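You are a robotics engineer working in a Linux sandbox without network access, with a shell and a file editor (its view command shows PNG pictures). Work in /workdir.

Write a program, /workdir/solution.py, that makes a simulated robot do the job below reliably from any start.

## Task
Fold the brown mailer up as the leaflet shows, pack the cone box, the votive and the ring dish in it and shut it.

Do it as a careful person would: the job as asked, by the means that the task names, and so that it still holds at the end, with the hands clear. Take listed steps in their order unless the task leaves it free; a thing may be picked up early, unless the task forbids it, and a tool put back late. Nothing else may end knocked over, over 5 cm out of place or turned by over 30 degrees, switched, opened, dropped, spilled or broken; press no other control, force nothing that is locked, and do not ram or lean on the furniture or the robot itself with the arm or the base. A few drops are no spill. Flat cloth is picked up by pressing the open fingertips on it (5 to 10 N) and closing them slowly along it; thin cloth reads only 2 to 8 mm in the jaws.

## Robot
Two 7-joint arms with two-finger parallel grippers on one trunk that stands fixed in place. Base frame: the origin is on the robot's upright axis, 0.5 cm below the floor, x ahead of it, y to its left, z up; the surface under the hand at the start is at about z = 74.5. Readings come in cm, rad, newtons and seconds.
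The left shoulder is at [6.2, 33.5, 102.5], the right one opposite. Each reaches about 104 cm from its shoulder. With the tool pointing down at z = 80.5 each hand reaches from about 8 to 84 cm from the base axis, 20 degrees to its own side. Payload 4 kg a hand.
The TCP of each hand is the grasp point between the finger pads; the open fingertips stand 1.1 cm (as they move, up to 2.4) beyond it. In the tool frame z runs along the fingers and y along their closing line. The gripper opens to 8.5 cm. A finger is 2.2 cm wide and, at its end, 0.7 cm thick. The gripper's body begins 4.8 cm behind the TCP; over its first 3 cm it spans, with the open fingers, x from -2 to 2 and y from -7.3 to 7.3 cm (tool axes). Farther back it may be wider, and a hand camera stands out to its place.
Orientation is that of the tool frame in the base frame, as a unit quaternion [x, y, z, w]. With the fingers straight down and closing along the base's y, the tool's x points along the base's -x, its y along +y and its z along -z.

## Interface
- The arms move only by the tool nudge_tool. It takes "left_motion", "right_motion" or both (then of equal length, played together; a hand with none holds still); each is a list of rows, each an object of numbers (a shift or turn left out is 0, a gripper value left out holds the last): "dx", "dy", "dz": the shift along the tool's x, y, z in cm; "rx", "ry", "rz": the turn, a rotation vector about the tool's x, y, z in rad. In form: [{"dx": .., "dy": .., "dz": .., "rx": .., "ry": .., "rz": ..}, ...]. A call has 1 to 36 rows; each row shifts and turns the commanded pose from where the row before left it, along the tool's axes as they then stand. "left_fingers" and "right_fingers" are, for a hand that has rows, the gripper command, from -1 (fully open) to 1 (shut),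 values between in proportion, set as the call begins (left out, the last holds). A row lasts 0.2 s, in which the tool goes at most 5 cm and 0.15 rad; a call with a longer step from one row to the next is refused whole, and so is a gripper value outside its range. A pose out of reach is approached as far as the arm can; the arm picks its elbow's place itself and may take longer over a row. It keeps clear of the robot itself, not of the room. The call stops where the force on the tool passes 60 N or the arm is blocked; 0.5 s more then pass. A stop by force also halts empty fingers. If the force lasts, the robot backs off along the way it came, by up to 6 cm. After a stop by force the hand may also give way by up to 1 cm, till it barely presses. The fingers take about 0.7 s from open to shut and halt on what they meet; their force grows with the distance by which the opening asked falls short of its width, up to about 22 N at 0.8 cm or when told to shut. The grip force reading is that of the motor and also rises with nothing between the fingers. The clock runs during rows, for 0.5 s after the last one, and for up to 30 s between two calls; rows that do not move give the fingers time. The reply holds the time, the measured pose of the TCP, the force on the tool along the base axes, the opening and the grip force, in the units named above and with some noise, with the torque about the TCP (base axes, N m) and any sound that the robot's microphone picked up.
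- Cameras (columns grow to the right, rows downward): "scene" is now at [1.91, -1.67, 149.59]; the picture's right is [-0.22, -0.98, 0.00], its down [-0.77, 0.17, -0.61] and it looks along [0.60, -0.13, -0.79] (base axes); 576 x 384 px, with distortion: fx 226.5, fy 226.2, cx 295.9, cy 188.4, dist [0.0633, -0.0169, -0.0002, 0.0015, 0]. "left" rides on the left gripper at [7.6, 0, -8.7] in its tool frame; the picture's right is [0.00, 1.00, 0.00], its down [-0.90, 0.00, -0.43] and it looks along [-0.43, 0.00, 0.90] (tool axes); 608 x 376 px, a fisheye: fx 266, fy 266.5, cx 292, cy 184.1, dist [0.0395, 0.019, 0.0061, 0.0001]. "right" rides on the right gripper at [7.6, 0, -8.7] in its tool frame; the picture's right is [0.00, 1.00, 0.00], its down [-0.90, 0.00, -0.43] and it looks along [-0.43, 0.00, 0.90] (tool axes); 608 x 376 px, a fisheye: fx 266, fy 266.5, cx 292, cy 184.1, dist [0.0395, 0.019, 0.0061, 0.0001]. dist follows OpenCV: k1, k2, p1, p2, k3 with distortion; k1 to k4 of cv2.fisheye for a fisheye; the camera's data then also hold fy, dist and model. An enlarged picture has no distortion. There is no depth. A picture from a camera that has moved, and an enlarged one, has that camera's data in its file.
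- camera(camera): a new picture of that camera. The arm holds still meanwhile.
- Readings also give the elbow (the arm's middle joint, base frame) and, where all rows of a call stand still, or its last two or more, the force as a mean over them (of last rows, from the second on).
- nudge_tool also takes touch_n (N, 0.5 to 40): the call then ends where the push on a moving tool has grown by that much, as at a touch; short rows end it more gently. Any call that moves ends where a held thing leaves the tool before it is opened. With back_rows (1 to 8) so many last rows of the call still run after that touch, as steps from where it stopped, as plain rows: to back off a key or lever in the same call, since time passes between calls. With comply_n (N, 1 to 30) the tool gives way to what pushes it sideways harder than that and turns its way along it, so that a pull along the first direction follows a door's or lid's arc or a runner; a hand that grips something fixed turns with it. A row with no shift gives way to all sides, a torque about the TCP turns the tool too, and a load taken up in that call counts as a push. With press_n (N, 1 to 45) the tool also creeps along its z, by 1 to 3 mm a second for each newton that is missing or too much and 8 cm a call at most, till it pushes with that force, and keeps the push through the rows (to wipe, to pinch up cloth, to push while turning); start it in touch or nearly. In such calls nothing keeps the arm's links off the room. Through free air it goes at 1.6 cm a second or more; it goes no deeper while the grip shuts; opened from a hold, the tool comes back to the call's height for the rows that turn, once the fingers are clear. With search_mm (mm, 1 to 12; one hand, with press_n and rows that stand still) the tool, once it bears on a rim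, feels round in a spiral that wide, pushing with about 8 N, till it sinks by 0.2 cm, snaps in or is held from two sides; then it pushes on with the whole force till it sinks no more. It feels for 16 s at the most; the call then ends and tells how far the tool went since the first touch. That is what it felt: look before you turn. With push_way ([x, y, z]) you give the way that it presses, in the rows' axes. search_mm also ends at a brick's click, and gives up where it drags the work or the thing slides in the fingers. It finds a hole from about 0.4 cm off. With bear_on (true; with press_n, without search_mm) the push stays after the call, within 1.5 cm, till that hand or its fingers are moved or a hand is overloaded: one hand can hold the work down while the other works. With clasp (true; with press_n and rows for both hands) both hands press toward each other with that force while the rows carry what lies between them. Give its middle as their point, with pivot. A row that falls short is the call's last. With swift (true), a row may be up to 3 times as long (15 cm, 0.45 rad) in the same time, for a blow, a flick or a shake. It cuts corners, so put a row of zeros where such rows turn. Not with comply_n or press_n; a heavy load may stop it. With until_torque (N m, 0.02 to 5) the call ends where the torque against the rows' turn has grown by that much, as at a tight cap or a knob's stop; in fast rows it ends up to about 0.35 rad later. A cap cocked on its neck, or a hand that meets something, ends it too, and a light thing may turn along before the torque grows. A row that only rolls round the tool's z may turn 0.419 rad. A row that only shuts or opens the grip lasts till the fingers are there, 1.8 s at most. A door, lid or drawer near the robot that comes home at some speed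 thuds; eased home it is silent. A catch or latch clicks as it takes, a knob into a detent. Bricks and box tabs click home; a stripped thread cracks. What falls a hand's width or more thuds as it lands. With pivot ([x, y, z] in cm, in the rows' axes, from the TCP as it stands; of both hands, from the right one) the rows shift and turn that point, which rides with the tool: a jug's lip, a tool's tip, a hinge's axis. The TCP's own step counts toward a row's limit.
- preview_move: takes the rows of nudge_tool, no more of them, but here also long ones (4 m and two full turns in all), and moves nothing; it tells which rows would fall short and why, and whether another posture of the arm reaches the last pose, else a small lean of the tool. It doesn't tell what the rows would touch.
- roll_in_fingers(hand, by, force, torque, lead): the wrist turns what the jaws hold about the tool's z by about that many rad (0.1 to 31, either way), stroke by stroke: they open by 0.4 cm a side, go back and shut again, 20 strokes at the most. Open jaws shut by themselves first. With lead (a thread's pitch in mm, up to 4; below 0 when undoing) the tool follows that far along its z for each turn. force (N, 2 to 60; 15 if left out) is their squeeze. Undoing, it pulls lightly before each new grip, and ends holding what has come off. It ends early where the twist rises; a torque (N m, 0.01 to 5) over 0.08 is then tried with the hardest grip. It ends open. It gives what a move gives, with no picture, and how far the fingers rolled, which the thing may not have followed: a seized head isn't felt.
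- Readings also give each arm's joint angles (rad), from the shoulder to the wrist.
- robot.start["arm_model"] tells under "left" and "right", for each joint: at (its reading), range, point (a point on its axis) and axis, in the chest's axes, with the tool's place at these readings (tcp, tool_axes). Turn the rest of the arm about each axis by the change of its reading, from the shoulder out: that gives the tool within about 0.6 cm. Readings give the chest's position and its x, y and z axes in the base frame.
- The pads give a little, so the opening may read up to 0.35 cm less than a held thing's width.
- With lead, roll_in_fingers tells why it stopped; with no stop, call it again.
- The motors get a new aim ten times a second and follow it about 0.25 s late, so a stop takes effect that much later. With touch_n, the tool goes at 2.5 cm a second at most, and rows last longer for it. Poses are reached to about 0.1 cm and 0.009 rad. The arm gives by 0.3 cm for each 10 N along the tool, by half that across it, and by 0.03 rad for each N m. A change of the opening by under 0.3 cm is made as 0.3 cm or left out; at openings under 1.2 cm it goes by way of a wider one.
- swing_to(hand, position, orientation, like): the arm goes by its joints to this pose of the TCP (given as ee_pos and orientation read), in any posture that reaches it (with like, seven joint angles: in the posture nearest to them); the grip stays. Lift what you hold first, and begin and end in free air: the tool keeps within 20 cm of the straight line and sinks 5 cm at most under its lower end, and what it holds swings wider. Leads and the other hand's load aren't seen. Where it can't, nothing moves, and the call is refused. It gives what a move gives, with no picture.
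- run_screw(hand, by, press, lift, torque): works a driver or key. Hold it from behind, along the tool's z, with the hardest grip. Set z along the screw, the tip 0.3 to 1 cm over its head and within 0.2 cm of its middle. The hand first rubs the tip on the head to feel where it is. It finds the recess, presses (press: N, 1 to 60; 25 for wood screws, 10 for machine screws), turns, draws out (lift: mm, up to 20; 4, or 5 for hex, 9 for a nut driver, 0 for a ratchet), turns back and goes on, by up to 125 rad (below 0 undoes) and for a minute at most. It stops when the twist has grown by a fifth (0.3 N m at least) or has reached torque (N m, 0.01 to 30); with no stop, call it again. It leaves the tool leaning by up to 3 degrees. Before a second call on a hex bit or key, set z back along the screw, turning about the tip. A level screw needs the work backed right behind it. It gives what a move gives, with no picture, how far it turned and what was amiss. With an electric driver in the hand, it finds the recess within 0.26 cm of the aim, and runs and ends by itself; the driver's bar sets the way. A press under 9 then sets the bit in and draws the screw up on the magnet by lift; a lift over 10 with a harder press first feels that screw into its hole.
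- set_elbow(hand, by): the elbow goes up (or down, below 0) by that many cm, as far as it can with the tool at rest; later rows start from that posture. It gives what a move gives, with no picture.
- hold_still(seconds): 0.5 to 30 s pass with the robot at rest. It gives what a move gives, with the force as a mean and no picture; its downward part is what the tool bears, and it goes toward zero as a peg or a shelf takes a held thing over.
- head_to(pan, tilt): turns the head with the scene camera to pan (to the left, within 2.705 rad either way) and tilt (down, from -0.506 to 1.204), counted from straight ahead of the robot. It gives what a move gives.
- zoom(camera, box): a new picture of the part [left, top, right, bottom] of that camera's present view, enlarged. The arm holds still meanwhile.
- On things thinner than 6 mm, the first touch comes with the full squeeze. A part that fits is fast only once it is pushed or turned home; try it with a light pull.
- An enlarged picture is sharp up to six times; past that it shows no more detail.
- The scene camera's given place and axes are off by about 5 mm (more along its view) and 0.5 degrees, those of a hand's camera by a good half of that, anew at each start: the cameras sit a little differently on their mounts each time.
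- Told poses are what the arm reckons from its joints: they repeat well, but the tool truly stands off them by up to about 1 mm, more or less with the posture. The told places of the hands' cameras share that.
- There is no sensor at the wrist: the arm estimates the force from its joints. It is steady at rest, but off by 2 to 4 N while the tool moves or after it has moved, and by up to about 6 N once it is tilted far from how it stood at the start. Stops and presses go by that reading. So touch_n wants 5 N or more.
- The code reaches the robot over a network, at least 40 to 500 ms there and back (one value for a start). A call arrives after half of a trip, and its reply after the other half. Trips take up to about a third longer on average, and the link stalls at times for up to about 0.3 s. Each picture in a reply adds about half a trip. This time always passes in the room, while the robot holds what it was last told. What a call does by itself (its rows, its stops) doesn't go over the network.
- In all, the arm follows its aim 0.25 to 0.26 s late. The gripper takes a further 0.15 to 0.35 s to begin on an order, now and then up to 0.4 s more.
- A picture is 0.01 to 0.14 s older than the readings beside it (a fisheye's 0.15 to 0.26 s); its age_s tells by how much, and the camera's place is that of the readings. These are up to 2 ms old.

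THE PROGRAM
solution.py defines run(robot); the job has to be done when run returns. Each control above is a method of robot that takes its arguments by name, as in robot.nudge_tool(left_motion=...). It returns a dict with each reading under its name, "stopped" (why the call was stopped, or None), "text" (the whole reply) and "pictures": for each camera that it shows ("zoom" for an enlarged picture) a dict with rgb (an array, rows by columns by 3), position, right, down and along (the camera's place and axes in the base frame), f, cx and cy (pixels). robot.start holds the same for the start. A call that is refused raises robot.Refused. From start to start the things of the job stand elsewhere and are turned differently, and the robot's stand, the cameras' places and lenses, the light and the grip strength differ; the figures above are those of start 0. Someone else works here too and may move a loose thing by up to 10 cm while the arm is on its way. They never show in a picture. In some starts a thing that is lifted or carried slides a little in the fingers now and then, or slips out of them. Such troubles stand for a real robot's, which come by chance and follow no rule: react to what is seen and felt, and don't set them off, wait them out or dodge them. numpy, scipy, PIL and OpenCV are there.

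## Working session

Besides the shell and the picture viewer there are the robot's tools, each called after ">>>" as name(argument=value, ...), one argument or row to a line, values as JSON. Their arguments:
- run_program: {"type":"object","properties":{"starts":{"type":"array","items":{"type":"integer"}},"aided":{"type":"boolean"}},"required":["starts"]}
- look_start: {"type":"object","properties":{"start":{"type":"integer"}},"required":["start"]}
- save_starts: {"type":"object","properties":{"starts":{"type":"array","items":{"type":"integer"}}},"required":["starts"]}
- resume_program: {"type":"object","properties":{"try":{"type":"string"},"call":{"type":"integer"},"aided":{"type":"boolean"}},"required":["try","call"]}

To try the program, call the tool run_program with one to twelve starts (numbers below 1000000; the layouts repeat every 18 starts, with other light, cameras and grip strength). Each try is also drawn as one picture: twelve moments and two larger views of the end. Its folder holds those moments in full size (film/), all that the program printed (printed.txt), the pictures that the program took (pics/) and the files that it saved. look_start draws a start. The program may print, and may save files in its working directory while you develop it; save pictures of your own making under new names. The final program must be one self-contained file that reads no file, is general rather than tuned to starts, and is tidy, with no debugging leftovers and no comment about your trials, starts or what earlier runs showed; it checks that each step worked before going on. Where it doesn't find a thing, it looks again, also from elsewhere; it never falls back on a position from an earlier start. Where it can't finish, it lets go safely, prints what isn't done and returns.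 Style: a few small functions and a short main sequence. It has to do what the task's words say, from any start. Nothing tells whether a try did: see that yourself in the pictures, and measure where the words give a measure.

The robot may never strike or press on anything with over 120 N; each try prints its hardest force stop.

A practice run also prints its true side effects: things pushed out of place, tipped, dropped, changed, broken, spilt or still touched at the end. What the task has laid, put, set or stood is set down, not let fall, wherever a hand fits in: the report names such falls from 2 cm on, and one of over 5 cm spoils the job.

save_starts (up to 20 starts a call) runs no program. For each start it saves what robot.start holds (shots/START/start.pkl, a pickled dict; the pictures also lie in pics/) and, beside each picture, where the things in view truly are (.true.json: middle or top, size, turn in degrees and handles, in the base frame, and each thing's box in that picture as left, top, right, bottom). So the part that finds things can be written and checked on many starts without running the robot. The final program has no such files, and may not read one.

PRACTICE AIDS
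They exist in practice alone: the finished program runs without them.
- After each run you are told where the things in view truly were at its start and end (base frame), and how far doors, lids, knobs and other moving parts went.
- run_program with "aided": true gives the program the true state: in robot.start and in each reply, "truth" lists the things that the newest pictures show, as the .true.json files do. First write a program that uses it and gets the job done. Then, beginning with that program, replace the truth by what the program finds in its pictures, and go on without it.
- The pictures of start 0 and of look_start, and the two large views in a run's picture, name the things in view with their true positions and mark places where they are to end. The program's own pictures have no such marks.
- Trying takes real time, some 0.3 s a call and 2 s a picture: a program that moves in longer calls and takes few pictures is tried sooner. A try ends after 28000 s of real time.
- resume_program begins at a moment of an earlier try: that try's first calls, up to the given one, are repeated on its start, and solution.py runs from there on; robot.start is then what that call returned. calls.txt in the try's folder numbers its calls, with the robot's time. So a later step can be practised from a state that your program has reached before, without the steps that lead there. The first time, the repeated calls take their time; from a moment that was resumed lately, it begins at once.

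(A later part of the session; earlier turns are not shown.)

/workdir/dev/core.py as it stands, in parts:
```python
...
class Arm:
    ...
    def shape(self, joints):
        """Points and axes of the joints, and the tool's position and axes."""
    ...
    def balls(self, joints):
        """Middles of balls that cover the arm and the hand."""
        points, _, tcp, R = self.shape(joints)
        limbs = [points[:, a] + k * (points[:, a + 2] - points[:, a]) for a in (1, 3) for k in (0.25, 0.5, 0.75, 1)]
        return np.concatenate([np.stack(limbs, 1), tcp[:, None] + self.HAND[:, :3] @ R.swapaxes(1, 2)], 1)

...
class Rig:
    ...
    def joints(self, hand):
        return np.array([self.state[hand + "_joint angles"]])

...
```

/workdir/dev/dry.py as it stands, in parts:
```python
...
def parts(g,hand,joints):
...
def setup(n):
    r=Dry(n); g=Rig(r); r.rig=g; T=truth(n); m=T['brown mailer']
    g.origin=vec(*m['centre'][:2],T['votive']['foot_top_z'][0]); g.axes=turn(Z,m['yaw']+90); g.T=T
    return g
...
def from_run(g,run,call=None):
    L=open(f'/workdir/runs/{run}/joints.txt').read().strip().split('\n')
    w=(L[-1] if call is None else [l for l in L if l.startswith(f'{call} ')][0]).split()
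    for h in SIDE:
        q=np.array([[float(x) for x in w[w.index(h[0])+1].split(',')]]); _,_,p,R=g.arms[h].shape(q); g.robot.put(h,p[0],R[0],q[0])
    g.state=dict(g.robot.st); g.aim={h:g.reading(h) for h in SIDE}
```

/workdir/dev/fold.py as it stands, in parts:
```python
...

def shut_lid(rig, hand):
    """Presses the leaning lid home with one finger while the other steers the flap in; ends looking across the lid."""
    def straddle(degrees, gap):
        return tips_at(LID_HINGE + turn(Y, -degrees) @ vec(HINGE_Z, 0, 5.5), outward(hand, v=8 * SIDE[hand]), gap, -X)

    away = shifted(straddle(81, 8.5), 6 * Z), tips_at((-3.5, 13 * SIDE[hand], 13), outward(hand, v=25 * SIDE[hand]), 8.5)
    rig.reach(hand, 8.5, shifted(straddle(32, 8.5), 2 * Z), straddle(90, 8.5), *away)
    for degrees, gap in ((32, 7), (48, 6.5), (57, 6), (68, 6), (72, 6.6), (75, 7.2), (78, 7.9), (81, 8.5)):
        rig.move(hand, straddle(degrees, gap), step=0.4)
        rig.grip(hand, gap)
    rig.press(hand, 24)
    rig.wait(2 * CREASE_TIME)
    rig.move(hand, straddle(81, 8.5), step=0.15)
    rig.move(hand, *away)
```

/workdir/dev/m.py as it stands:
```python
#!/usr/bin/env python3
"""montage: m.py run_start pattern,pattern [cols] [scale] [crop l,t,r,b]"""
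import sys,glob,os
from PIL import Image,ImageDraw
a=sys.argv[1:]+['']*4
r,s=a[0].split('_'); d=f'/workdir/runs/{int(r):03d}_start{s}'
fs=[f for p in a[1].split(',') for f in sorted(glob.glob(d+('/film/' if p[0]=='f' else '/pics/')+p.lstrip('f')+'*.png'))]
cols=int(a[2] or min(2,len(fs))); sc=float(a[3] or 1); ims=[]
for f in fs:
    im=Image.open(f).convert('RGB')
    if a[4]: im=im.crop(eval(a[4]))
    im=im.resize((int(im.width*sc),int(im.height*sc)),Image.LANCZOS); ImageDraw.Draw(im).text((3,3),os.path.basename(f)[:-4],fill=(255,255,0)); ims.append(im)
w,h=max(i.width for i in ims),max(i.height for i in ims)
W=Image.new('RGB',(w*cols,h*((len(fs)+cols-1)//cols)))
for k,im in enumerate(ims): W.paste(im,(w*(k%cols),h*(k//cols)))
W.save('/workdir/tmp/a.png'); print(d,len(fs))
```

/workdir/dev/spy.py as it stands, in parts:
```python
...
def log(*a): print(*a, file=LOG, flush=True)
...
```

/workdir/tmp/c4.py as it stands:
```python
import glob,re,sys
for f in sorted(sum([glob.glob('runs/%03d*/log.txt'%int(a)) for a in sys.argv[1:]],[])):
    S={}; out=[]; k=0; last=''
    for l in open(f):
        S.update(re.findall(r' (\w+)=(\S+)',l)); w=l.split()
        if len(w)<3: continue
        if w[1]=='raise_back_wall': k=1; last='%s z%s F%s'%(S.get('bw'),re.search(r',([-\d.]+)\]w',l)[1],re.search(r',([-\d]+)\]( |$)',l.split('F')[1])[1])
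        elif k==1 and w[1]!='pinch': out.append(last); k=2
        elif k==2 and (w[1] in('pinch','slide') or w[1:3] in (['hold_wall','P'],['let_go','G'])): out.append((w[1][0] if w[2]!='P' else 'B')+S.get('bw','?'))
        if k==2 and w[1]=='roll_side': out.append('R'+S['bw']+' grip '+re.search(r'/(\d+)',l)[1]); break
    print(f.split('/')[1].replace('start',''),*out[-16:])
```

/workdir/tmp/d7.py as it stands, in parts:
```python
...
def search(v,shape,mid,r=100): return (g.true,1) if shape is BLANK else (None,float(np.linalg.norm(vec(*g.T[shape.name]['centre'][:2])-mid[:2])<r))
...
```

```bash
cd /workdir; cat > tmp/c5.py <<'E'
import glob,re,sys
for f in sorted(sum([glob.glob('runs/%03d*/log.txt'%int(a)) for a in sys.argv[2:]],[])):
    S={}; out=[]; k=0; h=sys.argv[1]; last=''; n=0
    for l in open(f):
        w=l.split(); P=dict(S); S.update(re.findall(r' (\w+)=(\S+)',l))
        m=re.search(r' %s\[([^\]]*)\]w(\S+) F\[([^\]]*)\]'%h,l)
        if k==0 and w[1:3]==['press_tabs','G'] and m: k=1; out.append('bw%s fw%s %s/%s'%(S.get('bw'),S.get('fw'),S[h+'wt'],S[h+'iw']))
        if k==1:
            if m: cur='%s/%s[%s]w%s F%s'%(S[h+'wt'],S[h+'iw'],m[1],m[2],m[3])
            if w[1:3]==['press_tabs','W']:
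                n+=1
                if n==1: out.append(cur)
                else: out.append(S[h+'wt'])
            if 'heard' in l: out.append('C'*l.count('click')+'@'+cur.split(',')[-1])
            if w[1]=='let_go': break
    if out: print(f.split('/')[1].replace('start',''),*out)
E
python3 tmp/c5.py r 85 86; echo; python3 tmp/c5.py l 85 86
```

```text
085_38 bw91 fw80 60/119 CC@36 92/88[2.6,-9.1,1.1]w0.97/10 F-8,5,45
085_42 bw90 fw80 59/120 CC@39 92/88[2.6,-9.0,1.2]w0.96/7 F-11,4,45
085_44 bw91 fw80 59/120 79/101[2.6,-9.0,1.4]w0.96/26 F-11,4,49 CC@3 92
085_50 bw90 fw80 59/120 CC@48 89/92[2.6,-9.1,1.2]w0.95/20 F-11,8,48
085_72 bw89 fw79 59/121 CC@39 90/90[2.5,-8.9,1.1]w0.95/7 F-5,1,42
085_75 bw89 fw80 59/120 CC@38 91/90[2.6,-9.1,1.2]w0.97/12 F-10,6,43
085_78 bw88 fw80 59/120 CC@36 88/93[2.6,-9.1,1.2]w0.96/24 F-10,4,42
085_80 bw90 fw80 59/120 CC@37 93/87[2.5,-9.0,1.1]w0.96/8 F-4,2,48
085_82 bw90 fw81 62/118 CC@44 88/92[2.5,-9.2,1.2]w0.96/17 F-9,-2,43
086_101 bw89 fw80 59/121 86/95[2.5,-9.2,1.2]w0.96/24 F-6,2,49 CC@49
086_107 bw92 fw79 56/123 71/109[2.6,-9.2,1.4]w0.96/16 F-10,0,53 70 70 70 69 70 70 70 70 70 70
086_46 bw92 fw79 56/123 71/109[2.7,-9.3,1.5]w0.96/18 F-15,-1,51 69 70 69 70 69 70 69 CC@52 95
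086_48 bw92 fw80 55/123 72/108[2.5,-9.0,1.3]w0.96/7 F-15,6,50 70 70 70 69 69 69 70 70 70 70
086_72 bw88 fw79 60/120 CC@45 90/90[2.6,-8.9,1.2]w0.95/17 F-9,8,49
086_80 bw90 fw80 60/120 CC@45 87/93[2.5,-9.1,1.2]w0.96/15 F-5,2,44
086_85 bw91 fw79 58/122 71/109[2.5,-9.2,1.5]w0.92/25 F-12,3,46 70 70 70 70 70 70 69 69 70 70
086_86 bw92 fw79 56/123 71/109[2.6,-9.2,1.4]w0.96/14 F-9,2,49 70 70 70 69 70 70 70 70 70 70
086_88 bw92 fw77 54/123 71/109[2.5,-9.4,1.3]w1.03/10 F-13,1,47 70 70 69 69 70 70 70 70 70 70
086_91 bw89 fw80 60/120 CC@48 90/91[2.5,-9.2,1.2]w0.96/16 F-6,-1,47
086_94 bw89 fw81 62/118 86/94[2.6,-9.1,1.3]w0.94/26 F-12,-1,48 CC@48
086_97 bw92 fw80 56/123 88/92[2.5,-9.2,1.3]w0.95/11 F-7,3,50 CC@50

085_38 bw90 fw88 57/122 CC@31 90/91[2.6,9.4,1.2]w0.97/12 F-8,12,45
085_42 bw90 fw88 54/124 CC@29 90/90[2.6,9.6,1.1]w0.96/10 F-7,9,42
085_44 bw90 fw88 59/120 CC@40 86/95[2.6,9.4,1.2]w0.96/23 F-9,13,44
085_50 bw89 fw88 69/110 CC@10 94/86[2.6,9.4,1.2]w0.95/9 F-11,10,44
085_72 bw89 fw88 68/111 CC@20 94/86[2.5,9.5,1.1]w0.95/9 F-8,9,41
085_75 bw88 fw88 68/112 CC@25 93/87[2.4,9.4,1.1]w1.01/12 F-6,5,48
085_78 bw88 fw88 57/122 CC@29 88/92[2.6,9.4,1.2]w0.96/10 F-7,10,42
085_80 bw89 fw88 51/125 CC@31 87/93[2.5,9.4,1.2]w1.00/12 F-8,8,39
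085_82 bw90 fw88 56/122 CC@30 88/92[2.5,9.3,1.2]w0.99/10 F-8,6,43
086_101 bw88 fw88 70/110 CC@21 93/87[2.5,9.3,1.2]w0.96/11 F-11,9,43
086_46 bw90 fw88 69/111 CC@27 90/90[2.6,9.2,1.3]w0.96/13 F-8,3,43
086_72 bw88 fw88 63/117 CC@26 92/88[2.5,9.5,1.1]w0.92/8 F-11,13,44
086_80 bw89 fw88 54/123 CC@24 94/86[2.5,9.4,1.1]w0.96/10 F-17,16,50
086_91 bw88 fw88 71/109 CC@41 91/90[2.6,9.4,1.2]w0.96/28 F-6,-1,50
086_94 bw88 fw88 62/118 CC@30 91/89[2.5,9.4,1.1]w1.01/12 F-6,6,42
086_97 bw90 fw88 54/123 CC@31 92/88[2.6,9.4,1.2]w0.95/10 F-11,11,45
```

```bash
cd /workdir; for x in "86 46" "86 72" "85 44" "86 97" "86 101"; do echo == $x; dev/r $x r 300 | grep -v 'left the tool' | grep -B9 -A2 -m1 heard | cut -c1-100; done; dev/r 86 88 r 300 | grep -A14 -m1 press_tabs
```

```text
== 86 46
323 press  r[3.1,-9.2,1.4]w1.35/0 F[-12,-1,47]
324 press  r[3.1,-9.2,1.3]w1.35/0 F[-11,-1,51]
325 press_tabs W r[3.1,-9.2,1.3]w1.35/0 F[-11,-1,51]
326 press_tabs G r[3.1,-9.2,1.3]w1.19/26 F[-8,-1,52] rwt=70
327 press_tabs W r[3.1,-9.2,1.4]w1.12/23 F[-10,-1,52] rbe=90
328 press_tabs G r[3.0,-9.4,1.4]w1.35/0 F[1,2,3] riw=111 rwt=67
329 press  r[3.4,-9.1,1.4]w1.35/0 F[-9,-3,55] riw=108 rwt=69
330 press_tabs W r[3.3,-9.2,1.4]w1.35/0 F[-8,-2,54]
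331 press_tabs G r[3.4,-9.3,1.2]w1.06/18 F[-11,-6,52] riw=96 rwt=84
   ! heard: click, click
332 press_tabs W r[3.5,-9.3,1.2]w1.06/18 F[-7,3,44] riw=86 rwt=95
333 let_go  r[3.4,-9.4,1.2]w0.99/16 F[1,-1,5]
== 86 72
259 press_tabs G r[2.6,-8.9,1.6]w0.92/5 F[-0,6,6] riw=120 rwt=60
260 press  r[2.6,-8.9,1.5]w0.92/5 F[-2,7,10] riw=119
261 press  r[2.6,-8.9,1.5]w0.92/16 F[-3,7,16] rwt=61
262 press  r[2.6,-8.9,1.5]w0.92/16 F[-4,7,20]
263 press  r[2.6,-8.9,1.5]w0.92/16 F[-5,8,26] riw=118 rwt=62
264 press  r[2.6,-8.9,1.5]w0.92/17 F[-7,8,31] riw=116 rwt=63
265 press  r[2.6,-8.9,1.4]w0.92/16 F[-6,8,37] riw=114 rwt=66
266 press  r[2.6,-8.9,1.4]w0.92/17 F[-7,8,42] riw=109 rwt=71
267 press  r[2.6,-8.9,1.3]w0.92/17 F[-8,8,45] riw=100 rwt=80
   ! heard: click, click
268 press  r[2.6,-8.9,1.2]w0.95/17 F[-9,8,50] riw=94 rwt=86
269 press_tabs W r[2.6,-8.9,1.2]w0.95/17 F[-9,8,49] riw=90 rwt=90
== 85 44
276 press  r[2.6,-9.0,1.6]w0.91/25 F[-3,5,17] rwt=60
277 press  r[2.6,-9.0,1.6]w0.91/25 F[-4,4,23]
278 press  r[2.6,-9.0,1.6]w0.91/26 F[-6,4,29] riw=119 rwt=61
279 press  r[2.6,-9.0,1.6]w0.91/25 F[-7,4,33] riw=118
280 press  r[2.6,-9.0,1.6]w0.91/26 F[-9,4,39] riw=117 rwt=63
281 press  r[2.6,-9.0,1.5]w0.96/26 F[-10,4,45] riw=115 rwt=65
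282 press  r[2.6,-9.0,1.5]w0.96/26 F[-12,4,52] riw=112 rwt=68
283 press_tabs W r[2.6,-9.0,1.4]w0.96/26 F[-11,4,49] riw=101 rwt=79
284 press_tabs G r[2.5,-9.1,1.4]w1.32/0 F[0,-3,3] riw=100
   ! heard: click, click
285 press  r[2.5,-9.0,1.1]w1.32/0 F[-8,1,51] riw=89 rwt=92
286 press_tabs W r[2.5,-9.0,1.1]w1.32/0 F[-7,1,51]
== 86 97
274 press  r[2.5,-9.2,1.6]w0.93/10 F[-3,1,17] rwt=60
275 press  r[2.5,-9.2,1.6]w0.93/9 F[-4,1,23] riw=119 rwt=61
276 press  r[2.5,-9.2,1.6]w0.93/9 F[-5,2,26] riw=118 rwt=62
277 press  r[2.5,-9.2,1.6]w0.93/9 F[-6,3,32] riw=115 rwt=64
278 press  r[2.5,-9.2,1.5]w0.93/10 F[-7,3,38] riw=112 rwt=68
279 press  r[2.5,-9.2,1.5]w0.95/10 F[-8,3,42] riw=111 rwt=69
280 press  r[2.5,-9.3,1.5]w0.95/10 F[-7,3,48] riw=110 rwt=70
281 press  r[2.5,-9.2,1.4]w0.95/10 F[-9,2,53] riw=109 rwt=71
282 press_tabs W r[2.5,-9.2,1.3]w0.95/11 F[-7,3,50] riw=92 rwt=88
   ! heard: click, click
283 let_go  r[2.3,-9.2,1.3]w0.95/10 F[-0,0,0] riw=91 rwt=89
284 let_go G r[2.4,-9.1,1.6]w3.00/0 F[2,1,0] rwt=88
== 86 101
258 press  r[2.5,-9.2,1.6]w0.92/23 F[2,2,16] rwt=60
259 press  r[2.5,-9.2,1.6]w0.92/23 F[1,2,21]
260 press  r[2.5,-9.2,1.6]w0.92/24 F[-1,2,27] riw=119
261 press  r[2.5,-9.2,1.6]w0.92/23 F[-3,2,33] riw=118 rwt=61
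262 press  r[2.5,-9.2,1.5]w0.92/24 F[-4,2,38] riw=117 rwt=62
263 press  r[2.5,-9.2,1.5]w0.92/23 F[-5,2,42] riw=115 rwt=64
264 press  r[2.5,-9.2,1.5]w0.96/23 F[-6,2,48] riw=112 rwt=68
265 press  r[2.5,-9.2,1.4]w0.96/24 F[-7,2,50] riw=107 rwt=73
266 press_tabs W r[2.5,-9.2,1.2]w0.96/24 F[-6,2,49] riw=95 rwt=86
   ! heard: click, click
267 let_go  r[2.5,-9.2,1.2]w0.96/24 F[5,1,5] riw=94
268 let_go G r[2.4,-9.2,1.3]w2.92/0 F[5,1,6]
267 press_tabs G r[2.4,-9.2,1.6]w1.12/12 F[-1,3,-0] rwt=54
268 press  r[2.4,-9.3,1.6]w1.03/10 F[-3,3,5] riw=122 rwt=57
269 press  r[2.4,-9.3,1.5]w1.03/9 F[-6,2,12] riw=121 rwt=58
270 press  r[2.4,-9.3,1.5]w1.03/8 F[-7,1,18] riw=120 rwt=59
271 press  r[2.4,-9.3,1.5]w0.99/9 F[-9,1,24] riw=119 rwt=60
272 press  r[2.4,-9.3,1.5]w1.03/9 F[-10,1,28] rwt=61
273 press  r[2.4,-9.3,1.5]w1.03/8 F[-12,1,33] riw=117 rwt=63
274 press  r[2.5,-9.3,1.4]w1.03/10 F[-12,0,39] bw=91 riw=114 rwt=65
275 press  r[2.5,-9.4,1.4]w1.03/9 F[-13,0,43] riw=112 rwt=68
276 press  r[2.5,-9.4,1.4]w1.03/10 F[-13,1,48] riw=110 rwt=70
277 press_tabs W r[2.5,-9.4,1.3]w1.03/10 F[-13,1,47] riw=109 rwt=71
278 press_tabs G r[2.2,-9.4,1.3]w1.32/0 F[-2,1,0] lbe=98 rwt=69
279 press  r[2.5,-9.3,1.4]w1.32/1 F[-2,1,4] riw=110 rwt=68
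   ! stopped in row 2 (right hand): the force on the tool passed its limit at 60 N (the readings are from afte
280 press  r[2.6,-9.3,1.4]w1.32/0 F[-5,1,9] riw=108 rwt=69
```

```bash
cd /workdir
for s in 72 91; do echo == $s; dev/l 86 $s | grep -E 'shut_lid|  box|tip_lid' | grep -B5 -A22 -m1 'shut_lid' | sed 's/shut_lid//; s/ voti=[^ ]*//; s/ ring=[^ ]*//; s/ cone=[^ ]*//' | cut -c1-110 | sed -n '3,22p'; done;  for s in 46 94 97 101; do echo == $s; dev/l 86 $s | grep -E 'shut_lid' | sed 's/shut_lid//; s/ voti=[^ ]*//; s/ ring=[^ ]*//; s/ cone=[^ ]*//' | cut -c1-110 | sed -n '8,14p'; done
```

```text
== 72
516 tip_lid  l[-3.4,0.0,12.0]w1.72/2 F[-1,1,6] l=57 tf=95
517 tip_lid W l[-3.4,0.0,12.0]w1.72/3 F[-0,0,5] r[0.5,-22.0,23.5]w0.00/21 F[2,-3,4] tf=94
518 tip_lid G l[-3.4,0.2,13.2]w8.52/0 F[1,-0,3] l=39 tf=84
519   l[-3.4,0.2,22.8]w8.52/0 F[-0,1,1] l=33
520  S l[-0.9,0.0,22.8]w8.52/0 F[-0,-0,2] bw=91
521   l[-0.8,-0.1,13.0]w8.52/0 F[-0,0,2] l=32 tf=85
522   l[-0.1,0.1,11.5]w8.52/0 F[-1,1,1] tf=95
523  G l[0.1,-0.1,11.4]w7.24/4 F[-1,1,2] l=28 tf=102 M=0.2,0.0,0.2y0t0
524   l[-0.5,-0.1,11.1]w7.45/9 F[2,1,10] l=32 M=0.2,0.2,0.2y0t0
525  G l[-1.0,-0.1,10.3]w6.44/1 F[-1,-1,2] l=44 tf=115 M=0.0,0.2,0.2y0t0
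526   l[-1.2,-0.1,9.9]w6.44/2 F[-1,-1,6] l=48 tf=113
527  G l[-1.1,-0.2,9.9]w6.15/3 F[-1,-0,5] l=49 tf=117
528   l[-1.7,-0.2,9.2]w6.15/4 F[-1,0,5] l=58 tf=114
529  G l[-1.7,-0.2,9.1]w6.15/2 F[-1,0,5] l=59
530   l[-2.0,-0.2,8.6]w6.21/4 F[-0,2,4] l=65 tf=113
531  G l[-2.0,-0.2,8.9]w6.68/1 F[-3,1,2] l=62 tf=104
532   l[-2.1,-0.2,8.7]w6.80/4 F[1,1,11]
533  G l[-2.1,-0.1,9.1]w7.33/1 F[-0,-1,3] l=58 tf=99
534   l[-2.9,-0.2,7.7]w7.33/1 F[2,1,3] l=75 tf=84 M=-0.2,0.0,0.2y0t0
535  G l[-3.1,-0.2,7.8]w7.96/1 F[-0,0,3] l=73 M=-0.2,0.2,0.2y0t0
== 91
538 tip_lid  l[-3.5,-0.2,12.1]w1.68/2 F[-3,-1,2] l=56 tf=94 M=0.2,0.0,0.2y0t0
539 tip_lid W l[-3.5,-0.2,12.1]w1.68/2 F[-3,-1,2] r[0.0,-22.1,23.4]w0.00/33 F[2,0,0] l=57 tf=93
540 tip_lid G l[-3.4,0.2,13.3]w8.52/0 F[0,-0,-2] bw=91 l=37 tf=84
541   l[-3.5,0.1,22.8]w8.52/0 F[-1,-3,0] l=32
542  S l[-0.9,0.0,22.9]w8.52/0 F[-1,-0,-0]
543   l[-0.8,-0.1,12.9]w8.52/0 F[1,-2,1] l=35 tf=91
544   l[-0.1,0.1,11.5]w8.52/0 F[-2,-1,1] l=37 tf=106
545  G l[-0.1,0.0,10.9]w7.03/0 F[-1,-0,1] tf=114
546   l[-1.0,0.0,10.2]w7.08/2 F[-1,-2,2] l=43 tf=109
547  G l[-1.0,0.0,10.0]w6.31/2 F[-0,-2,0] l=47 tf=116 M=0.0,0.0,0.2y0t0
548   l[-1.2,0.0,9.7]w6.43/3 F[-1,1,2] l=51 tf=114
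549  G l[-1.2,0.0,9.6]w5.95/3 F[-0,-1,2] l=52 tf=121
550   l[-1.6,0.0,9.0]w5.93/3 F[1,-1,3] l=60 tf=119
551   l[-1.8,-0.1,8.8]w6.00/6 F[-2,0,7] l=62 tf=118
552  G l[-1.8,0.0,8.8]w6.00/5 F[-2,0,7]
553   l[-1.9,0.0,8.6]w6.12/10 F[-2,1,9] l=65 tf=116
554  G l[-2.0,-0.1,8.9]w6.65/2 F[-1,-0,2] l=61 tf=105
555   l[-2.5,-0.1,7.7]w6.65/2 F[0,0,3] l=76 tf=101
556  G l[-2.7,-0.1,7.7]w7.25/1 F[-1,-2,2] tf=100
557   l[-2.9,0.0,7.4]w7.27/2 F[1,-1,2] l=79 tf=99
== 46
587   l[-1.3,0.0,9.6]w6.44/2 F[1,1,4] l=52 tf=113 M=0.0,0.0,0.2y0t0
588  G l[-1.2,0.0,9.6]w5.97/4 F[1,1,5] l=53 tf=120
589   l[-1.7,0.0,8.9]w5.97/4 F[-1,2,10] l=61 tf=119
590  G l[-1.7,0.0,8.9]w6.01/4 F[-0,2,9] l=62
591   l[-2.3,-0.1,8.3]w6.24/2 F[-1,-0,6] l=69 tf=109 M=0.0,0.0,0.2y1t0
592  G l[-2.3,0.0,8.6]w6.60/0 F[-0,-1,2] l=66 tf=103
593   l[-2.6,-0.1,7.9]w6.63/1 F[-0,0,5] l=74 rlw=89 tf=101
== 94
555   l[-1.3,0.1,9.7]w6.51/2 F[-1,2,5] l=51 tf=112
556  G l[-1.2,0.1,9.6]w6.01/3 F[0,1,4] l=53 tf=119
557   l[-1.6,0.1,8.9]w6.01/4 F[1,-0,6] l=61 tf=118
558  G l[-1.6,0.1,8.9]w6.04/4 F[1,-0,6] l=62
559   l[-1.8,0.1,8.6]w6.12/7 F[2,1,8] l=65 tf=116
560  G l[-1.9,0.1,8.9]w6.67/1 F[-1,-1,2] l=61 tf=105
561   l[-2.4,0.2,7.9]w6.67/2 F[1,-2,2] l=74 tf=101
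== 97
554   l[-1.3,-0.1,9.6]w6.60/2 F[-1,-1,1] l=52 tf=111
555   l[-1.3,0.0,9.7]w6.55/3 F[-2,-2,2] tf=110 M=0.2,0.2,0.2y0t0
556  G l[-1.3,0.0,9.6]w6.08/3 F[-1,-1,3] l=54 tf=117 M=0.0,0.0,0.2y0t0
557   l[-1.8,0.0,8.9]w6.08/2 F[-1,1,3] l=62 tf=115
558   l[-1.9,0.0,8.7]w6.12/4 F[-3,0,7] l=64
559  G l[-1.9,-0.1,8.7]w6.12/4 F[-3,1,7]
560   l[-2.1,-0.1,8.4]w6.20/6 F[-1,1,7] l=68 tf=112
== 101
509   l[-1.3,0.0,9.7]w6.53/2 F[1,-1,3] l=51 M=0.2,-0.2,0.2y0t0
510  G l[-1.2,0.0,9.5]w5.92/3 F[-1,-1,1] l=53 tf=120 M=0.0,0.0,0.2y0t0
511   l[-1.6,0.0,9.0]w5.92/2 F[0,0,2] fw=90 l=61 tf=119
512   l[-1.7,0.0,8.8]w6.00/5 F[-2,2,8] l=63 tf=118
513  G l[-1.7,0.0,8.8]w6.00/4 F[-1,2,8] M=0.0,-0.2,0.2y0t0
514   l[-1.9,0.0,8.6]w6.08/8 F[1,3,10] l=65 tf=116
515  G l[-2.0,0.0,8.9]w6.72/1 F[-1,-1,1] l=61 tf=104 M=0.2,0.0,0.2y0t0
```

```bash
cd /workdir; dev/l 86 80 | tail -22 | cut -c1-170; tail -12 runs/086_start80/joints.txt | cut -d' ' -f1,2,8-; dev/l 86 80 | grep search
```

```text
  box [-0.   -0.01  0.  ] 0.03896581972952575 153
  inside votive 0.48
  inside cone box 0.00
  search cone box [ 54.95 -34.55  73.9 ] 0.92
408 pick G r[-8.3,-22.2,30.3]w8.52/0 F[-1,0,2] M=0.0,0.2,0.2y-1t0
   room 0.7 3 [ 0.9  -0.03  0.85  1.95  0.07  0.98 -0.19]
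409 pick S r[-6.4,-22.1,29.6]w8.52/0 F[1,1,2]
410 pick S r[-4.5,-22.1,29.0]w8.52/0 F[2,1,1]
411 pick S r[-2.5,-22.0,28.3]w8.52/0 F[1,2,0]
412 pick  r[-2.5,-22.0,9.6]w8.52/0 F[0,3,2]
413 pick  r[10.1,-22.6,9.6]w8.52/0 F[0,1,2]
   ! the right upper arm leant on something, up to 9 N
  close look [ 10.02 -23.02   0.  ] 81.16213716092707 54 planned [ 10.14 -22.86   0.  ] 81.61297227228226
415 pick  r[10.5,-22.4,7.4]w8.52/0 F[1,1,3]
   ! the right upper arm leant on something, up to 57 N | stopped in row 2 (right hand): the arm was blocked (upper arm on something outside); the commanded pose is now t
Trouble: the right hand was stopped: stopped in row 2 (right hand): the arm was blocked (upper arm on something outside); the commanded pose is now the measured one trial
416 let_go  l[0.0,22.0,29.0]w0.00/17 F[0,1,-2]
417 let_go G l[0.0,22.0,29.0]w1.48/0 F[1,1,-2]
418 let_go  r[10.5,-22.4,7.4]w8.52/0 F[1,1,3]
419 let_go G r[10.5,-22.4,7.4]w8.52/0 F[1,1,3]
420 let_go  r[10.4,-22.4,28.2]w8.48/0 F[2,2,2]
END bw=89 lbe=90 llw=0 l=0 rbe=90 rfe=90 riw=96 rlw=0 row=90 rwt=83 tf=0 M=0.0,0.2,0.2y-1t0 liw=86 low=90 lwt=93 lfe=90 fw=89 ring=2.6,-4.3,1.7t0 voti=2.9,4.2,1.7t2
408 pick r -0.36,-0.09,-0.14,1.95,-0.26,1.17,1.76 e 2,-32,144
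409 pick r -0.10,-0.06,0.02,1.94,-0.16,1.11,1.10 e 4,-33,144
410 pick r 0.45,-0.04,0.48,1.94,-0.04,1.05,0.44 e 5,-34,144
411 pick r 0.46,-0.01,0.42,1.94,0.05,0.98,-0.18 e 6,-34,145
412 pick r 0.28,0.35,0.30,2.29,-0.23,0.30,0.09 e 20,-30,142
413 pick r -0.40,0.67,-0.34,1.68,-0.03,0.79,1.47 e 30,-44,136
415 pick r -0.35,0.70,-0.28,1.70,-0.07,0.72,1.52 e 31,-43,135
416 let_go r -0.35,0.70,-0.28,1.70,-0.07,0.72,1.52 e 31,-43,135
417 let_go r -0.35,0.70,-0.28,1.70,-0.07,0.72,1.52 e 31,-43,135
418 let_go r -0.35,0.70,-0.28,1.70,-0.07,0.72,1.52 e 31,-43,135
419 let_go r -0.35,0.70,-0.28,1.70,-0.07,0.72,1.52 e 31,-43,135
420 let_go r -0.37,0.45,-0.31,1.38,-0.09,1.28,1.45 e 22,-40,141
  search flat mailer [33.  -9.  74.5] 0.72
  search flat mailer [34.  -9.  73.9] 0.77
  search ring dish [ 45.05 -39.95  73.9 ] 0.97
  search votive [56.3  5.5 73.9] 0.95
  search cone box [ 54.95 -34.55  73.9 ] 0.92
```

```bash
cd /workdir; cat > tmp/c6.py <<'E'
import glob,re,sys,numpy as np
np.set_printoptions(precision=2,suppress=True)
D=[]
for f in sorted(sum([glob.glob('runs/%03d*/log.txt'%int(a)) for a in sys.argv[1:]],[])):
    J={l.split()[0]:l.split() for l in open(f.replace('log.txt','joints.txt'))}
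    L=open(f).read().split('\n')
    for i,l in enumerate(L):
        if l.startswith('   room'):
            q=np.array(re.search(r'\[(.*)\]',l)[1].split(),float); last=None
            for m in L[i+1:i+9]:
                w=m.split()
                if len(w)>3 and w[2]=='S': last=w
                elif w and w[0].isdigit(): break
            if last:
                w=J[last[0]]; a=np.array(w[w.index(last[3][0])+1].split(','),float); D.append((np.abs(a-q).max(),f.split('/')[1],last[:2],q,a))
d=np.array([x[0] for x in D]); print(len(d),np.percentile(d,[50,90,99]))
for x in sorted(D,key=lambda x:-x[0])[:14]: print(*x)
q2=np.array([abs(x[3][1]) for x in D]); q6=np.array([abs(x[3][5]) for x in D])
for a,b in ((0,.05),(.05,.1),(.1,.15),(.15,.2),(.2,.3),(.3,9)): print(a,b,((q2>=a)&(q2<b)).sum(),d[(q2>=a)&(q2<b)].max(initial=0),'|',((q6>=a)&(q6<b)).sum(),d[(q6>=a)&(q6<b)].max(initial=0))
E
python3 tmp/c6.py 85 86; grep -l "leant" runs/08[56]*/log.txt
```

```text
1002 [0.03 0.06 0.13]
0.51 086_start80 ['360', 'pick'] [ 0.39 -0.01  0.35  1.95  0.05  0.98 -0.18] [-0.12  0.01 -0.16  1.93  0.04  0.99 -0.18]
0.44 086_start80 ['411', 'pick'] [ 0.9  -0.03  0.85  1.95  0.07  0.98 -0.19] [ 0.46 -0.01  0.42  1.94  0.05  0.98 -0.18]
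0.26 086_start107 ['6', 'park'] [-0.27  0.02 -0.19  2.05 -0.13  1.03  1.23] [-0.03  0.01  0.07  2.05 -0.14  1.04  1.24]
0.26 086_start80 ['18', 'survey'] [ 0.77  0.03  0.38  2.14 -0.29  0.82 -2.08] [ 0.53  0.04  0.12  2.13 -0.28  0.82 -2.09]
0.23 085_start80 ['18', 'survey'] [ 0.77  0.03  0.38  2.14 -0.29  0.82 -2.08] [ 0.56  0.04  0.15  2.14 -0.28  0.81 -2.09]
0.19000000000000006 085_start46 ['20', 'survey'] [ 0.7   1.2   1.09  0.12 -1.31  1.81 -1.91] [ 0.69  1.19  0.9   0.1  -1.14  1.8  -1.92]
0.19 085_start80 ['229', 'roll_side'] [-0.11  0.03 -0.16  1.91  0.04  0.94 -0.13] [ 0.07  0.03  0.03  1.91  0.03  0.94 -0.12]
0.16 086_start86 ['11', 'park'] [-0.51  0.05 -0.2   2.03 -0.22  1.01  1.37] [-0.36  0.04 -0.04  2.04 -0.23  1.01  1.38]
0.14999999999999997 086_start107 ['25', 'park'] [-0.57 -0.03 -0.19  2.11 -0.25  1.05  1.58] [-0.42 -0.03 -0.05  2.11 -0.24  1.05  1.57]
0.14000000000000012 086_start46 ['20', 'survey'] [ 0.7   1.2   1.09  0.12 -1.31  1.81 -1.91] [ 0.7   1.19  0.95  0.13 -1.18  1.8  -1.9 ]
0.13 085_start82 ['6', 'park'] [-0.5   0.05 -0.22  2.01 -0.12  1.06  1.46] [-0.39  0.05 -0.09  2.01 -0.13  1.06  1.47]
0.12 086_start80 ['203', 'park'] [-0.41 -0.04 -0.18  1.91 -0.26  1.18  1.82] [-0.29 -0.05 -0.07  1.92 -0.26  1.18  1.82]
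0.12 086_start91 ['28', 'park'] [-0.59  0.05 -0.2   2.03 -0.16  1.17  1.37] [-0.7   0.05 -0.32  2.03 -0.15  1.17  1.36]
0.11 085_start80 ['121', 'park'] [-0.02  0.07 -0.19  2.4  -0.16  0.63  1.24] [ 0.09  0.06 -0.08  2.4  -0.17  0.63  1.25]
0 0.05 12 0.51 | 0 0.0
0.05 0.1 15 0.16 | 0 0.0
0.1 0.15 21 0.08000000000000007 | 0 0.0
0.15 0.2 24 0.07 | 0 0.0
0.2 0.3 88 0.08000000000000002 | 0 0.0
0.3 9 842 0.19000000000000006 | 1002 0.51
runs/085_start72/log.txt
runs/086_start72/log.txt
runs/086_start80/log.txt
```

```bash
cd /workdir; grep -B3 -A1 "leant" runs/08[56]_start72/log.txt | cut -c1-170
```

```text
runs/085_start72/log.txt-439 fold_flap  l[6.5,6.1,22.0]w4.00/0 F[-1,3,2]
runs/085_start72/log.txt-440 pinch G l[6.4,5.9,21.9]w0.32/22 F[-2,3,1] l=0 tf=0 M=0.0,0.0,0.2y0t0
runs/085_start72/log.txt-441 fold_flap  l[3.0,5.9,16.8]w0.32/21 F[-3,0,2] tf=119 M=0.0,0.0,0.2y-1t1
runs/085_start72/log.txt:   ! the left forearm leant on something, up to 37 N
runs/085_start72/log.txt-442 fold_flap W l[2.8,5.9,16.8]w0.32/22 F[-2,2,2] r[-6.2,-5.3,0.6]w0.32/22 F[-2,-2,28] fw=91 tf=118 M=0.0,0.0,0.5y-1t2
runs/085_start72/log.txt:   ! the left forearm leant on something, up to 40 N
runs/085_start72/log.txt-443 pinch G l[2.7,5.9,16.8]w0.32/22 F[-2,2,2]
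runs/085_start72/log.txt:   ! the left forearm leant on something, up to 40 N
runs/085_start72/log.txt-444 fold_flap  l[2.9,5.9,19.5]w0.32/22 F[-1,0,3] bw=90 fw=90 tf=70 M=0.0,0.0,0.2y-1t0
runs/085_start72/log.txt:   ! the left forearm leant on something, up to 39 N
runs/085_start72/log.txt-445 fold_flap G l[2.9,6.0,19.4]w2.99/0 F[-2,2,2] tf=67
--
runs/086_start72/log.txt-446 fold_flap  l[6.5,6.1,21.9]w4.00/0 F[-0,0,2]
runs/086_start72/log.txt-447 pinch G l[6.4,5.9,21.9]w0.32/22 F[-1,1,4] l=0 tf=0
runs/086_start72/log.txt-448 fold_flap  l[2.7,5.9,16.8]w0.32/22 F[-2,4,1] l=1 tf=117 M=0.2,0.2,0.2y-1t2
runs/086_start72/log.txt:   ! the left forearm leant on something, up to 39 N
runs/086_start72/log.txt-449 fold_flap W l[2.6,5.9,16.8]w0.32/22 F[-2,4,1] r[-6.0,-5.4,0.6]w0.32/22 F[-4,-3,31] M=0.2,0.2,0.5y-1t2
runs/086_start72/log.txt:   ! the left forearm leant on something, up to 41 N
runs/086_start72/log.txt-450 pinch G l[2.5,5.9,16.8]w0.32/22 F[-2,4,1] fw=91
runs/086_start72/log.txt:   ! the left forearm leant on something, up to 41 N
runs/086_start72/log.txt-451 fold_flap  l[2.9,5.9,19.5]w0.32/23 F[-0,-0,5] bw=90 fw=90 l=0 tf=70 M=0.2,0.2,0.2y-1t0
runs/086_start72/log.txt:   ! the left forearm leant on something, up to 41 N
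runs/086_start72/log.txt-452 fold_flap G l[3.0,6.0,19.3]w2.99/0 F[0,1,1] tf=67
```

```bash
cd /workdir; grep -E '^(44[2-9]|45[0-3]) ' runs/086_start72/joints.txt; for s in 46 91 94 97 101; do grep -A1 -B1 'pinch G' runs/086_start$s/joints.txt | grep fold_flap | head -2 | cut -d' ' -f1-7; done; cat > tmp/c7.py <<'E'
exec(open('/workdir/dev/dry.py').read())
g=setup(0); from_run(g,'086_start72',448); print(g.arms['left'].balls(g.joints('left'))[0]); print(g.arms['left'].shape(g.joints('left'))[0][0]); print(parts(g,'left',g.joints('left')))
for k,t in g.T.items():
    if 'mailer' not in k: print(k,t.get('centre'),t.get('size'))
E
python3 tmp/c7.py; python3 dev/m.py 86_72 000_scene 1 1.5
```

```text
442 slide P l 0.19,0.41,-0.21,1.37,-0.10,1.27,1.07 e 23,30,141 r 0.19,0.75,-0.15,1.89,-0.30,0.47,-1.52 e 34,-28,133
443 fold_flap G l 0.19,0.41,-0.21,1.37,-0.10,1.27,1.07 e 23,30,141 r 0.19,0.75,-0.15,1.89,-0.30,0.47,-1.52 e 34,-28,133
444 fold_flap S l 0.05,0.53,-0.17,1.36,-0.46,1.15,-1.68 e 27,32,139 r 0.19,0.75,-0.15,1.89,-0.30,0.47,-1.52 e 34,-28,133
445 fold_flap  l 0.05,0.53,-0.17,1.36,-0.46,1.15,-1.68 e 27,32,139 r 0.19,0.75,-0.15,1.89,-0.30,0.47,-1.52 e 34,-28,133
446 fold_flap  l -0.38,1.05,-0.63,1.65,-1.21,0.94,-0.64 e 39,47,124 r 0.19,0.75,-0.15,1.89,-0.30,0.47,-1.52 e 34,-28,133
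447 pinch G l -0.38,1.05,-0.63,1.65,-1.21,0.94,-0.64 e 39,47,124 r 0.19,0.75,-0.15,1.89,-0.30,0.47,-1.52 e 34,-28,133
448 fold_flap  l -0.54,1.46,-0.83,1.85,-1.43,0.83,2.06 e 41,55,108 r 0.19,0.75,-0.15,1.89,-0.31,0.46,-1.52 e 34,-28,133
449 fold_flap W l -0.55,1.46,-0.83,1.85,-1.43,0.83,2.06 e 41,55,108 r 0.19,0.75,-0.15,1.89,-0.31,0.46,-1.52 e 34,-28,133
450 pinch G l -0.55,1.46,-0.83,1.85,-1.43,0.83,2.06 e 41,55,108 r 0.19,0.75,-0.15,1.89,-0.31,0.46,-1.52 e 34,-28,133
451 fold_flap  l -0.54,1.25,-0.85,1.93,-1.54,0.72,1.13 e 40,54,116 r 0.19,0.75,-0.15,1.89,-0.31,0.47,-1.52 e 34,-28,133
452 fold_flap G l -0.54,1.25,-0.85,1.93,-1.53,0.72,1.13 e 40,54,116 r 0.19,0.75,-0.15,1.89,-0.31,0.47,-1.52 e 34,-28,133
453 fold_flap  l 0.40,0.50,0.25,1.36,-0.58,1.22,-1.66 e 25,26,139 r 0.20,0.75,-0.15,1.89,-0.30,0.47,-1.52 e 34,-28,133
503 fold_flap  l -0.58,1.06,-0.50,1.44,-0.99,1.27,-0.81 e 36,53,123
505 fold_flap  l -0.89,1.53,-0.95,1.65,-0.79,0.90,1.48 e 32,66,105
468 fold_flap  l -0.34,1.00,-0.62,1.81,-1.36,0.90,-0.48 e 39,45,126
470 fold_flap  l -0.33,1.33,-0.56,1.98,-1.68,1.14,2.25 e 44,47,113
473 fold_flap  l -0.34,1.04,-0.67,1.63,-1.24,0.88,-0.68 e 40,46,124
475 fold_flap  l -0.43,1.40,-0.78,1.84,-1.59,0.90,2.12 e 43,51,110
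474 fold_flap  l -0.41,1.05,-0.65,1.60,-1.14,0.97,-0.73 e 39,48,124
476 fold_flap  l -0.66,1.55,-1.00,1.81,-1.19,0.67,1.88 e 39,59,104
429 fold_flap  l -0.42,1.01,-0.62,1.70,-1.27,0.94,-0.62 e 38,48,125
431 fold_flap  l -0.52,1.37,-0.71,1.89,-1.56,0.97,2.13 e 41,54,111
[[ 14.66  38.87 103.75]
 [ 23.59  44.28 105.03]
 [ 32.52  49.7  106.31]
 [ 41.45  55.11 107.59]
 [ 43.    49.41 102.4 ]
 [ 44.55  43.72  97.21]
 [ 46.1   38.02  92.02]
 [ 47.65  32.32  86.83]
 [ 49.76  23.66  87.62]
 [ 51.87  14.94  88.42]
 [ 54.34  18.01  92.86]
 [ 56.82  18.22  88.52]
 [ 59.26  14.01  92.61]
 [ 49.22  11.05  86.72]
 [ 51.12   7.97  93.2 ]
 [ 55.89   8.36  84.88]
 [ 54.91   2.36  89.57]]
[[  6.01  33.    89.63]
 [  5.73  33.45 102.47]
 [ 23.34  44.76 104.8 ]
 [ 41.45  55.11 107.59]
 [ 45.61  39.86  93.99]
 [ 47.65  32.32  86.83]
 [ 51.59  16.11  88.31]]
{'wall': (100.0, 16.0), 'mast': (28.8, 0.0), 'bar': (8.3, 0.0), 'other': (10.2, 16.0, 13.0), 'play': 17.0}
cone box [60.7, -36.4, 75.5] [7.0, 4.0, 2.0]
votive [53.0, 10.9, 75.6] [5.4, 5.4, 2.2]
ring dish [70.8, -34.3, 75.4] [6.2, 5.4, 1.8]
drain pin [52.4, 18.9, 77.3] [1.0, 1.0, 4.0]
pin block [47.6, 18.8, 75.6] [4.0, 14.0, 2.2]
planter core [45.4, 26.2, 76.7] [3.6, 3.6, 4.4]
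/workdir/runs/086_start72 1
```

View /workdir/tmp/a.png

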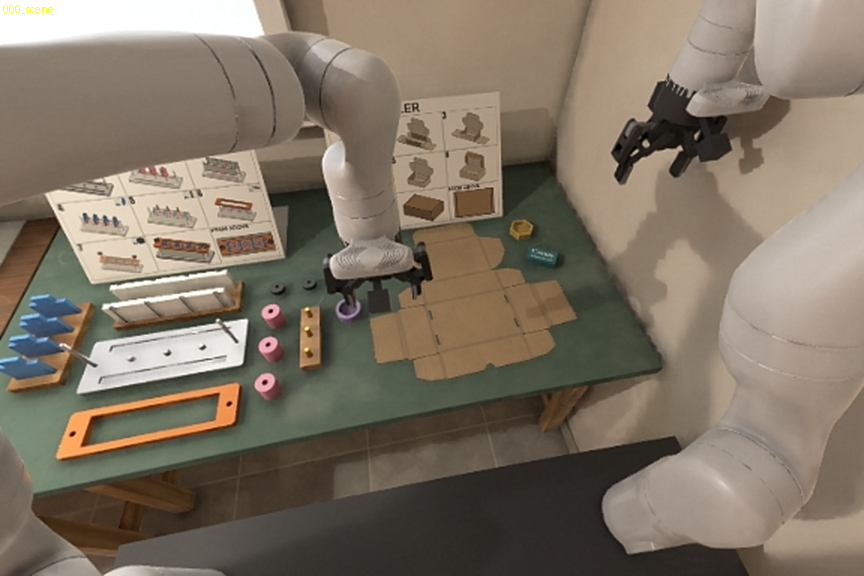

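```bash
cd /workdir; cat > tmp/c8.py <<'E'
exec(open('/workdir/dev/dry.py').read())
A={}
for n in range(18):
    g=setup(n)
    for k,t in g.T.items():
        if 'mailer' not in k and 'centre' in t: A.setdefault(k,[]).append((n,t['size'],(g.axes.T@(t['centre']-g.origin)).round(),np.round(np.array(t.get('foot_top_z',[0,0]))-g.origin[2],1)))
for k,v in A.items(): print(k,len(v),v[0])
E
python3 tmp/c8.py; grep -c leant runs/0[78]*/log.txt | grep -v ':0'; grep -h leant runs/08[23]*/log.txt | cut -c1-60 | sort | uniq -c
```

```text
cone box 18 (0, [7.0, 4.0, 2.0], array([ 13., -21.,   1.]), array([0., 2.]))
votive 18 (0, [5.4, 5.4, 2.2], array([ 8., 26.,  1.]), array([0. , 2.2]))
ring dish 18 (0, [6.2, 5.4, 1.8], array([ 23., -20.,   1.]), array([0. , 1.8]))
drain pin 13 (0, [1.0, 1.0, 4.0], array([ 8., 35.,  3.]), array([0.8, 4.8]))
pin block 6 (0, [4.0, 14.0, 2.2], array([ 3., 35.,  1.]), array([0. , 2.2]))
planter core 4 (0, [3.6, 3.6, 4.4], array([ 2., 42.,  2.]), array([0. , 4.4]))
thumb nut 2 (3, [3.2, 3.2, 1.8], array([22., 30.,  1.]), array([0. , 1.8]))
runs/073_start36/log.txt:4
runs/082_start37/log.txt:7
runs/082_start38/log.txt:3
runs/082_start50/log.txt:6
runs/083_start50/log.txt:6
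runs/083_start52/log.txt:4
runs/085_start72/log.txt:4
runs/086_start72/log.txt:4
runs/086_start80/log.txt:2
      3    ! the left forearm leant on something, up to 19 N
      1    ! the left forearm leant on something, up to 20 N
      2    ! the right upper arm leant on something, up to 10 N
      3    ! the right upper arm leant on something, up to 11 N
      1    ! the right upper arm leant on something, up to 12 N
      1    ! the right upper arm leant on something, up to 129 N | s
      4    ! the right upper arm leant on something, up to 20 N
      1    ! the right upper arm leant on something, up to 21 N | st
      1    ! the right upper arm leant on something, up to 41 N
      3    ! the right upper arm leant on something, up to 43 N | st
      1    ! the right upper arm leant on something, up to 50 N
      1    ! the right upper arm leant on something, up to 53 N | st
      1    ! the right upper arm leant on something, up to 55 N
      1    ! the right upper arm leant on something, up to 61 N | st
      1    ! the right upper arm leant on something, up to 7 N
      1    ! the right upper arm leant on something, up to 9 N
```

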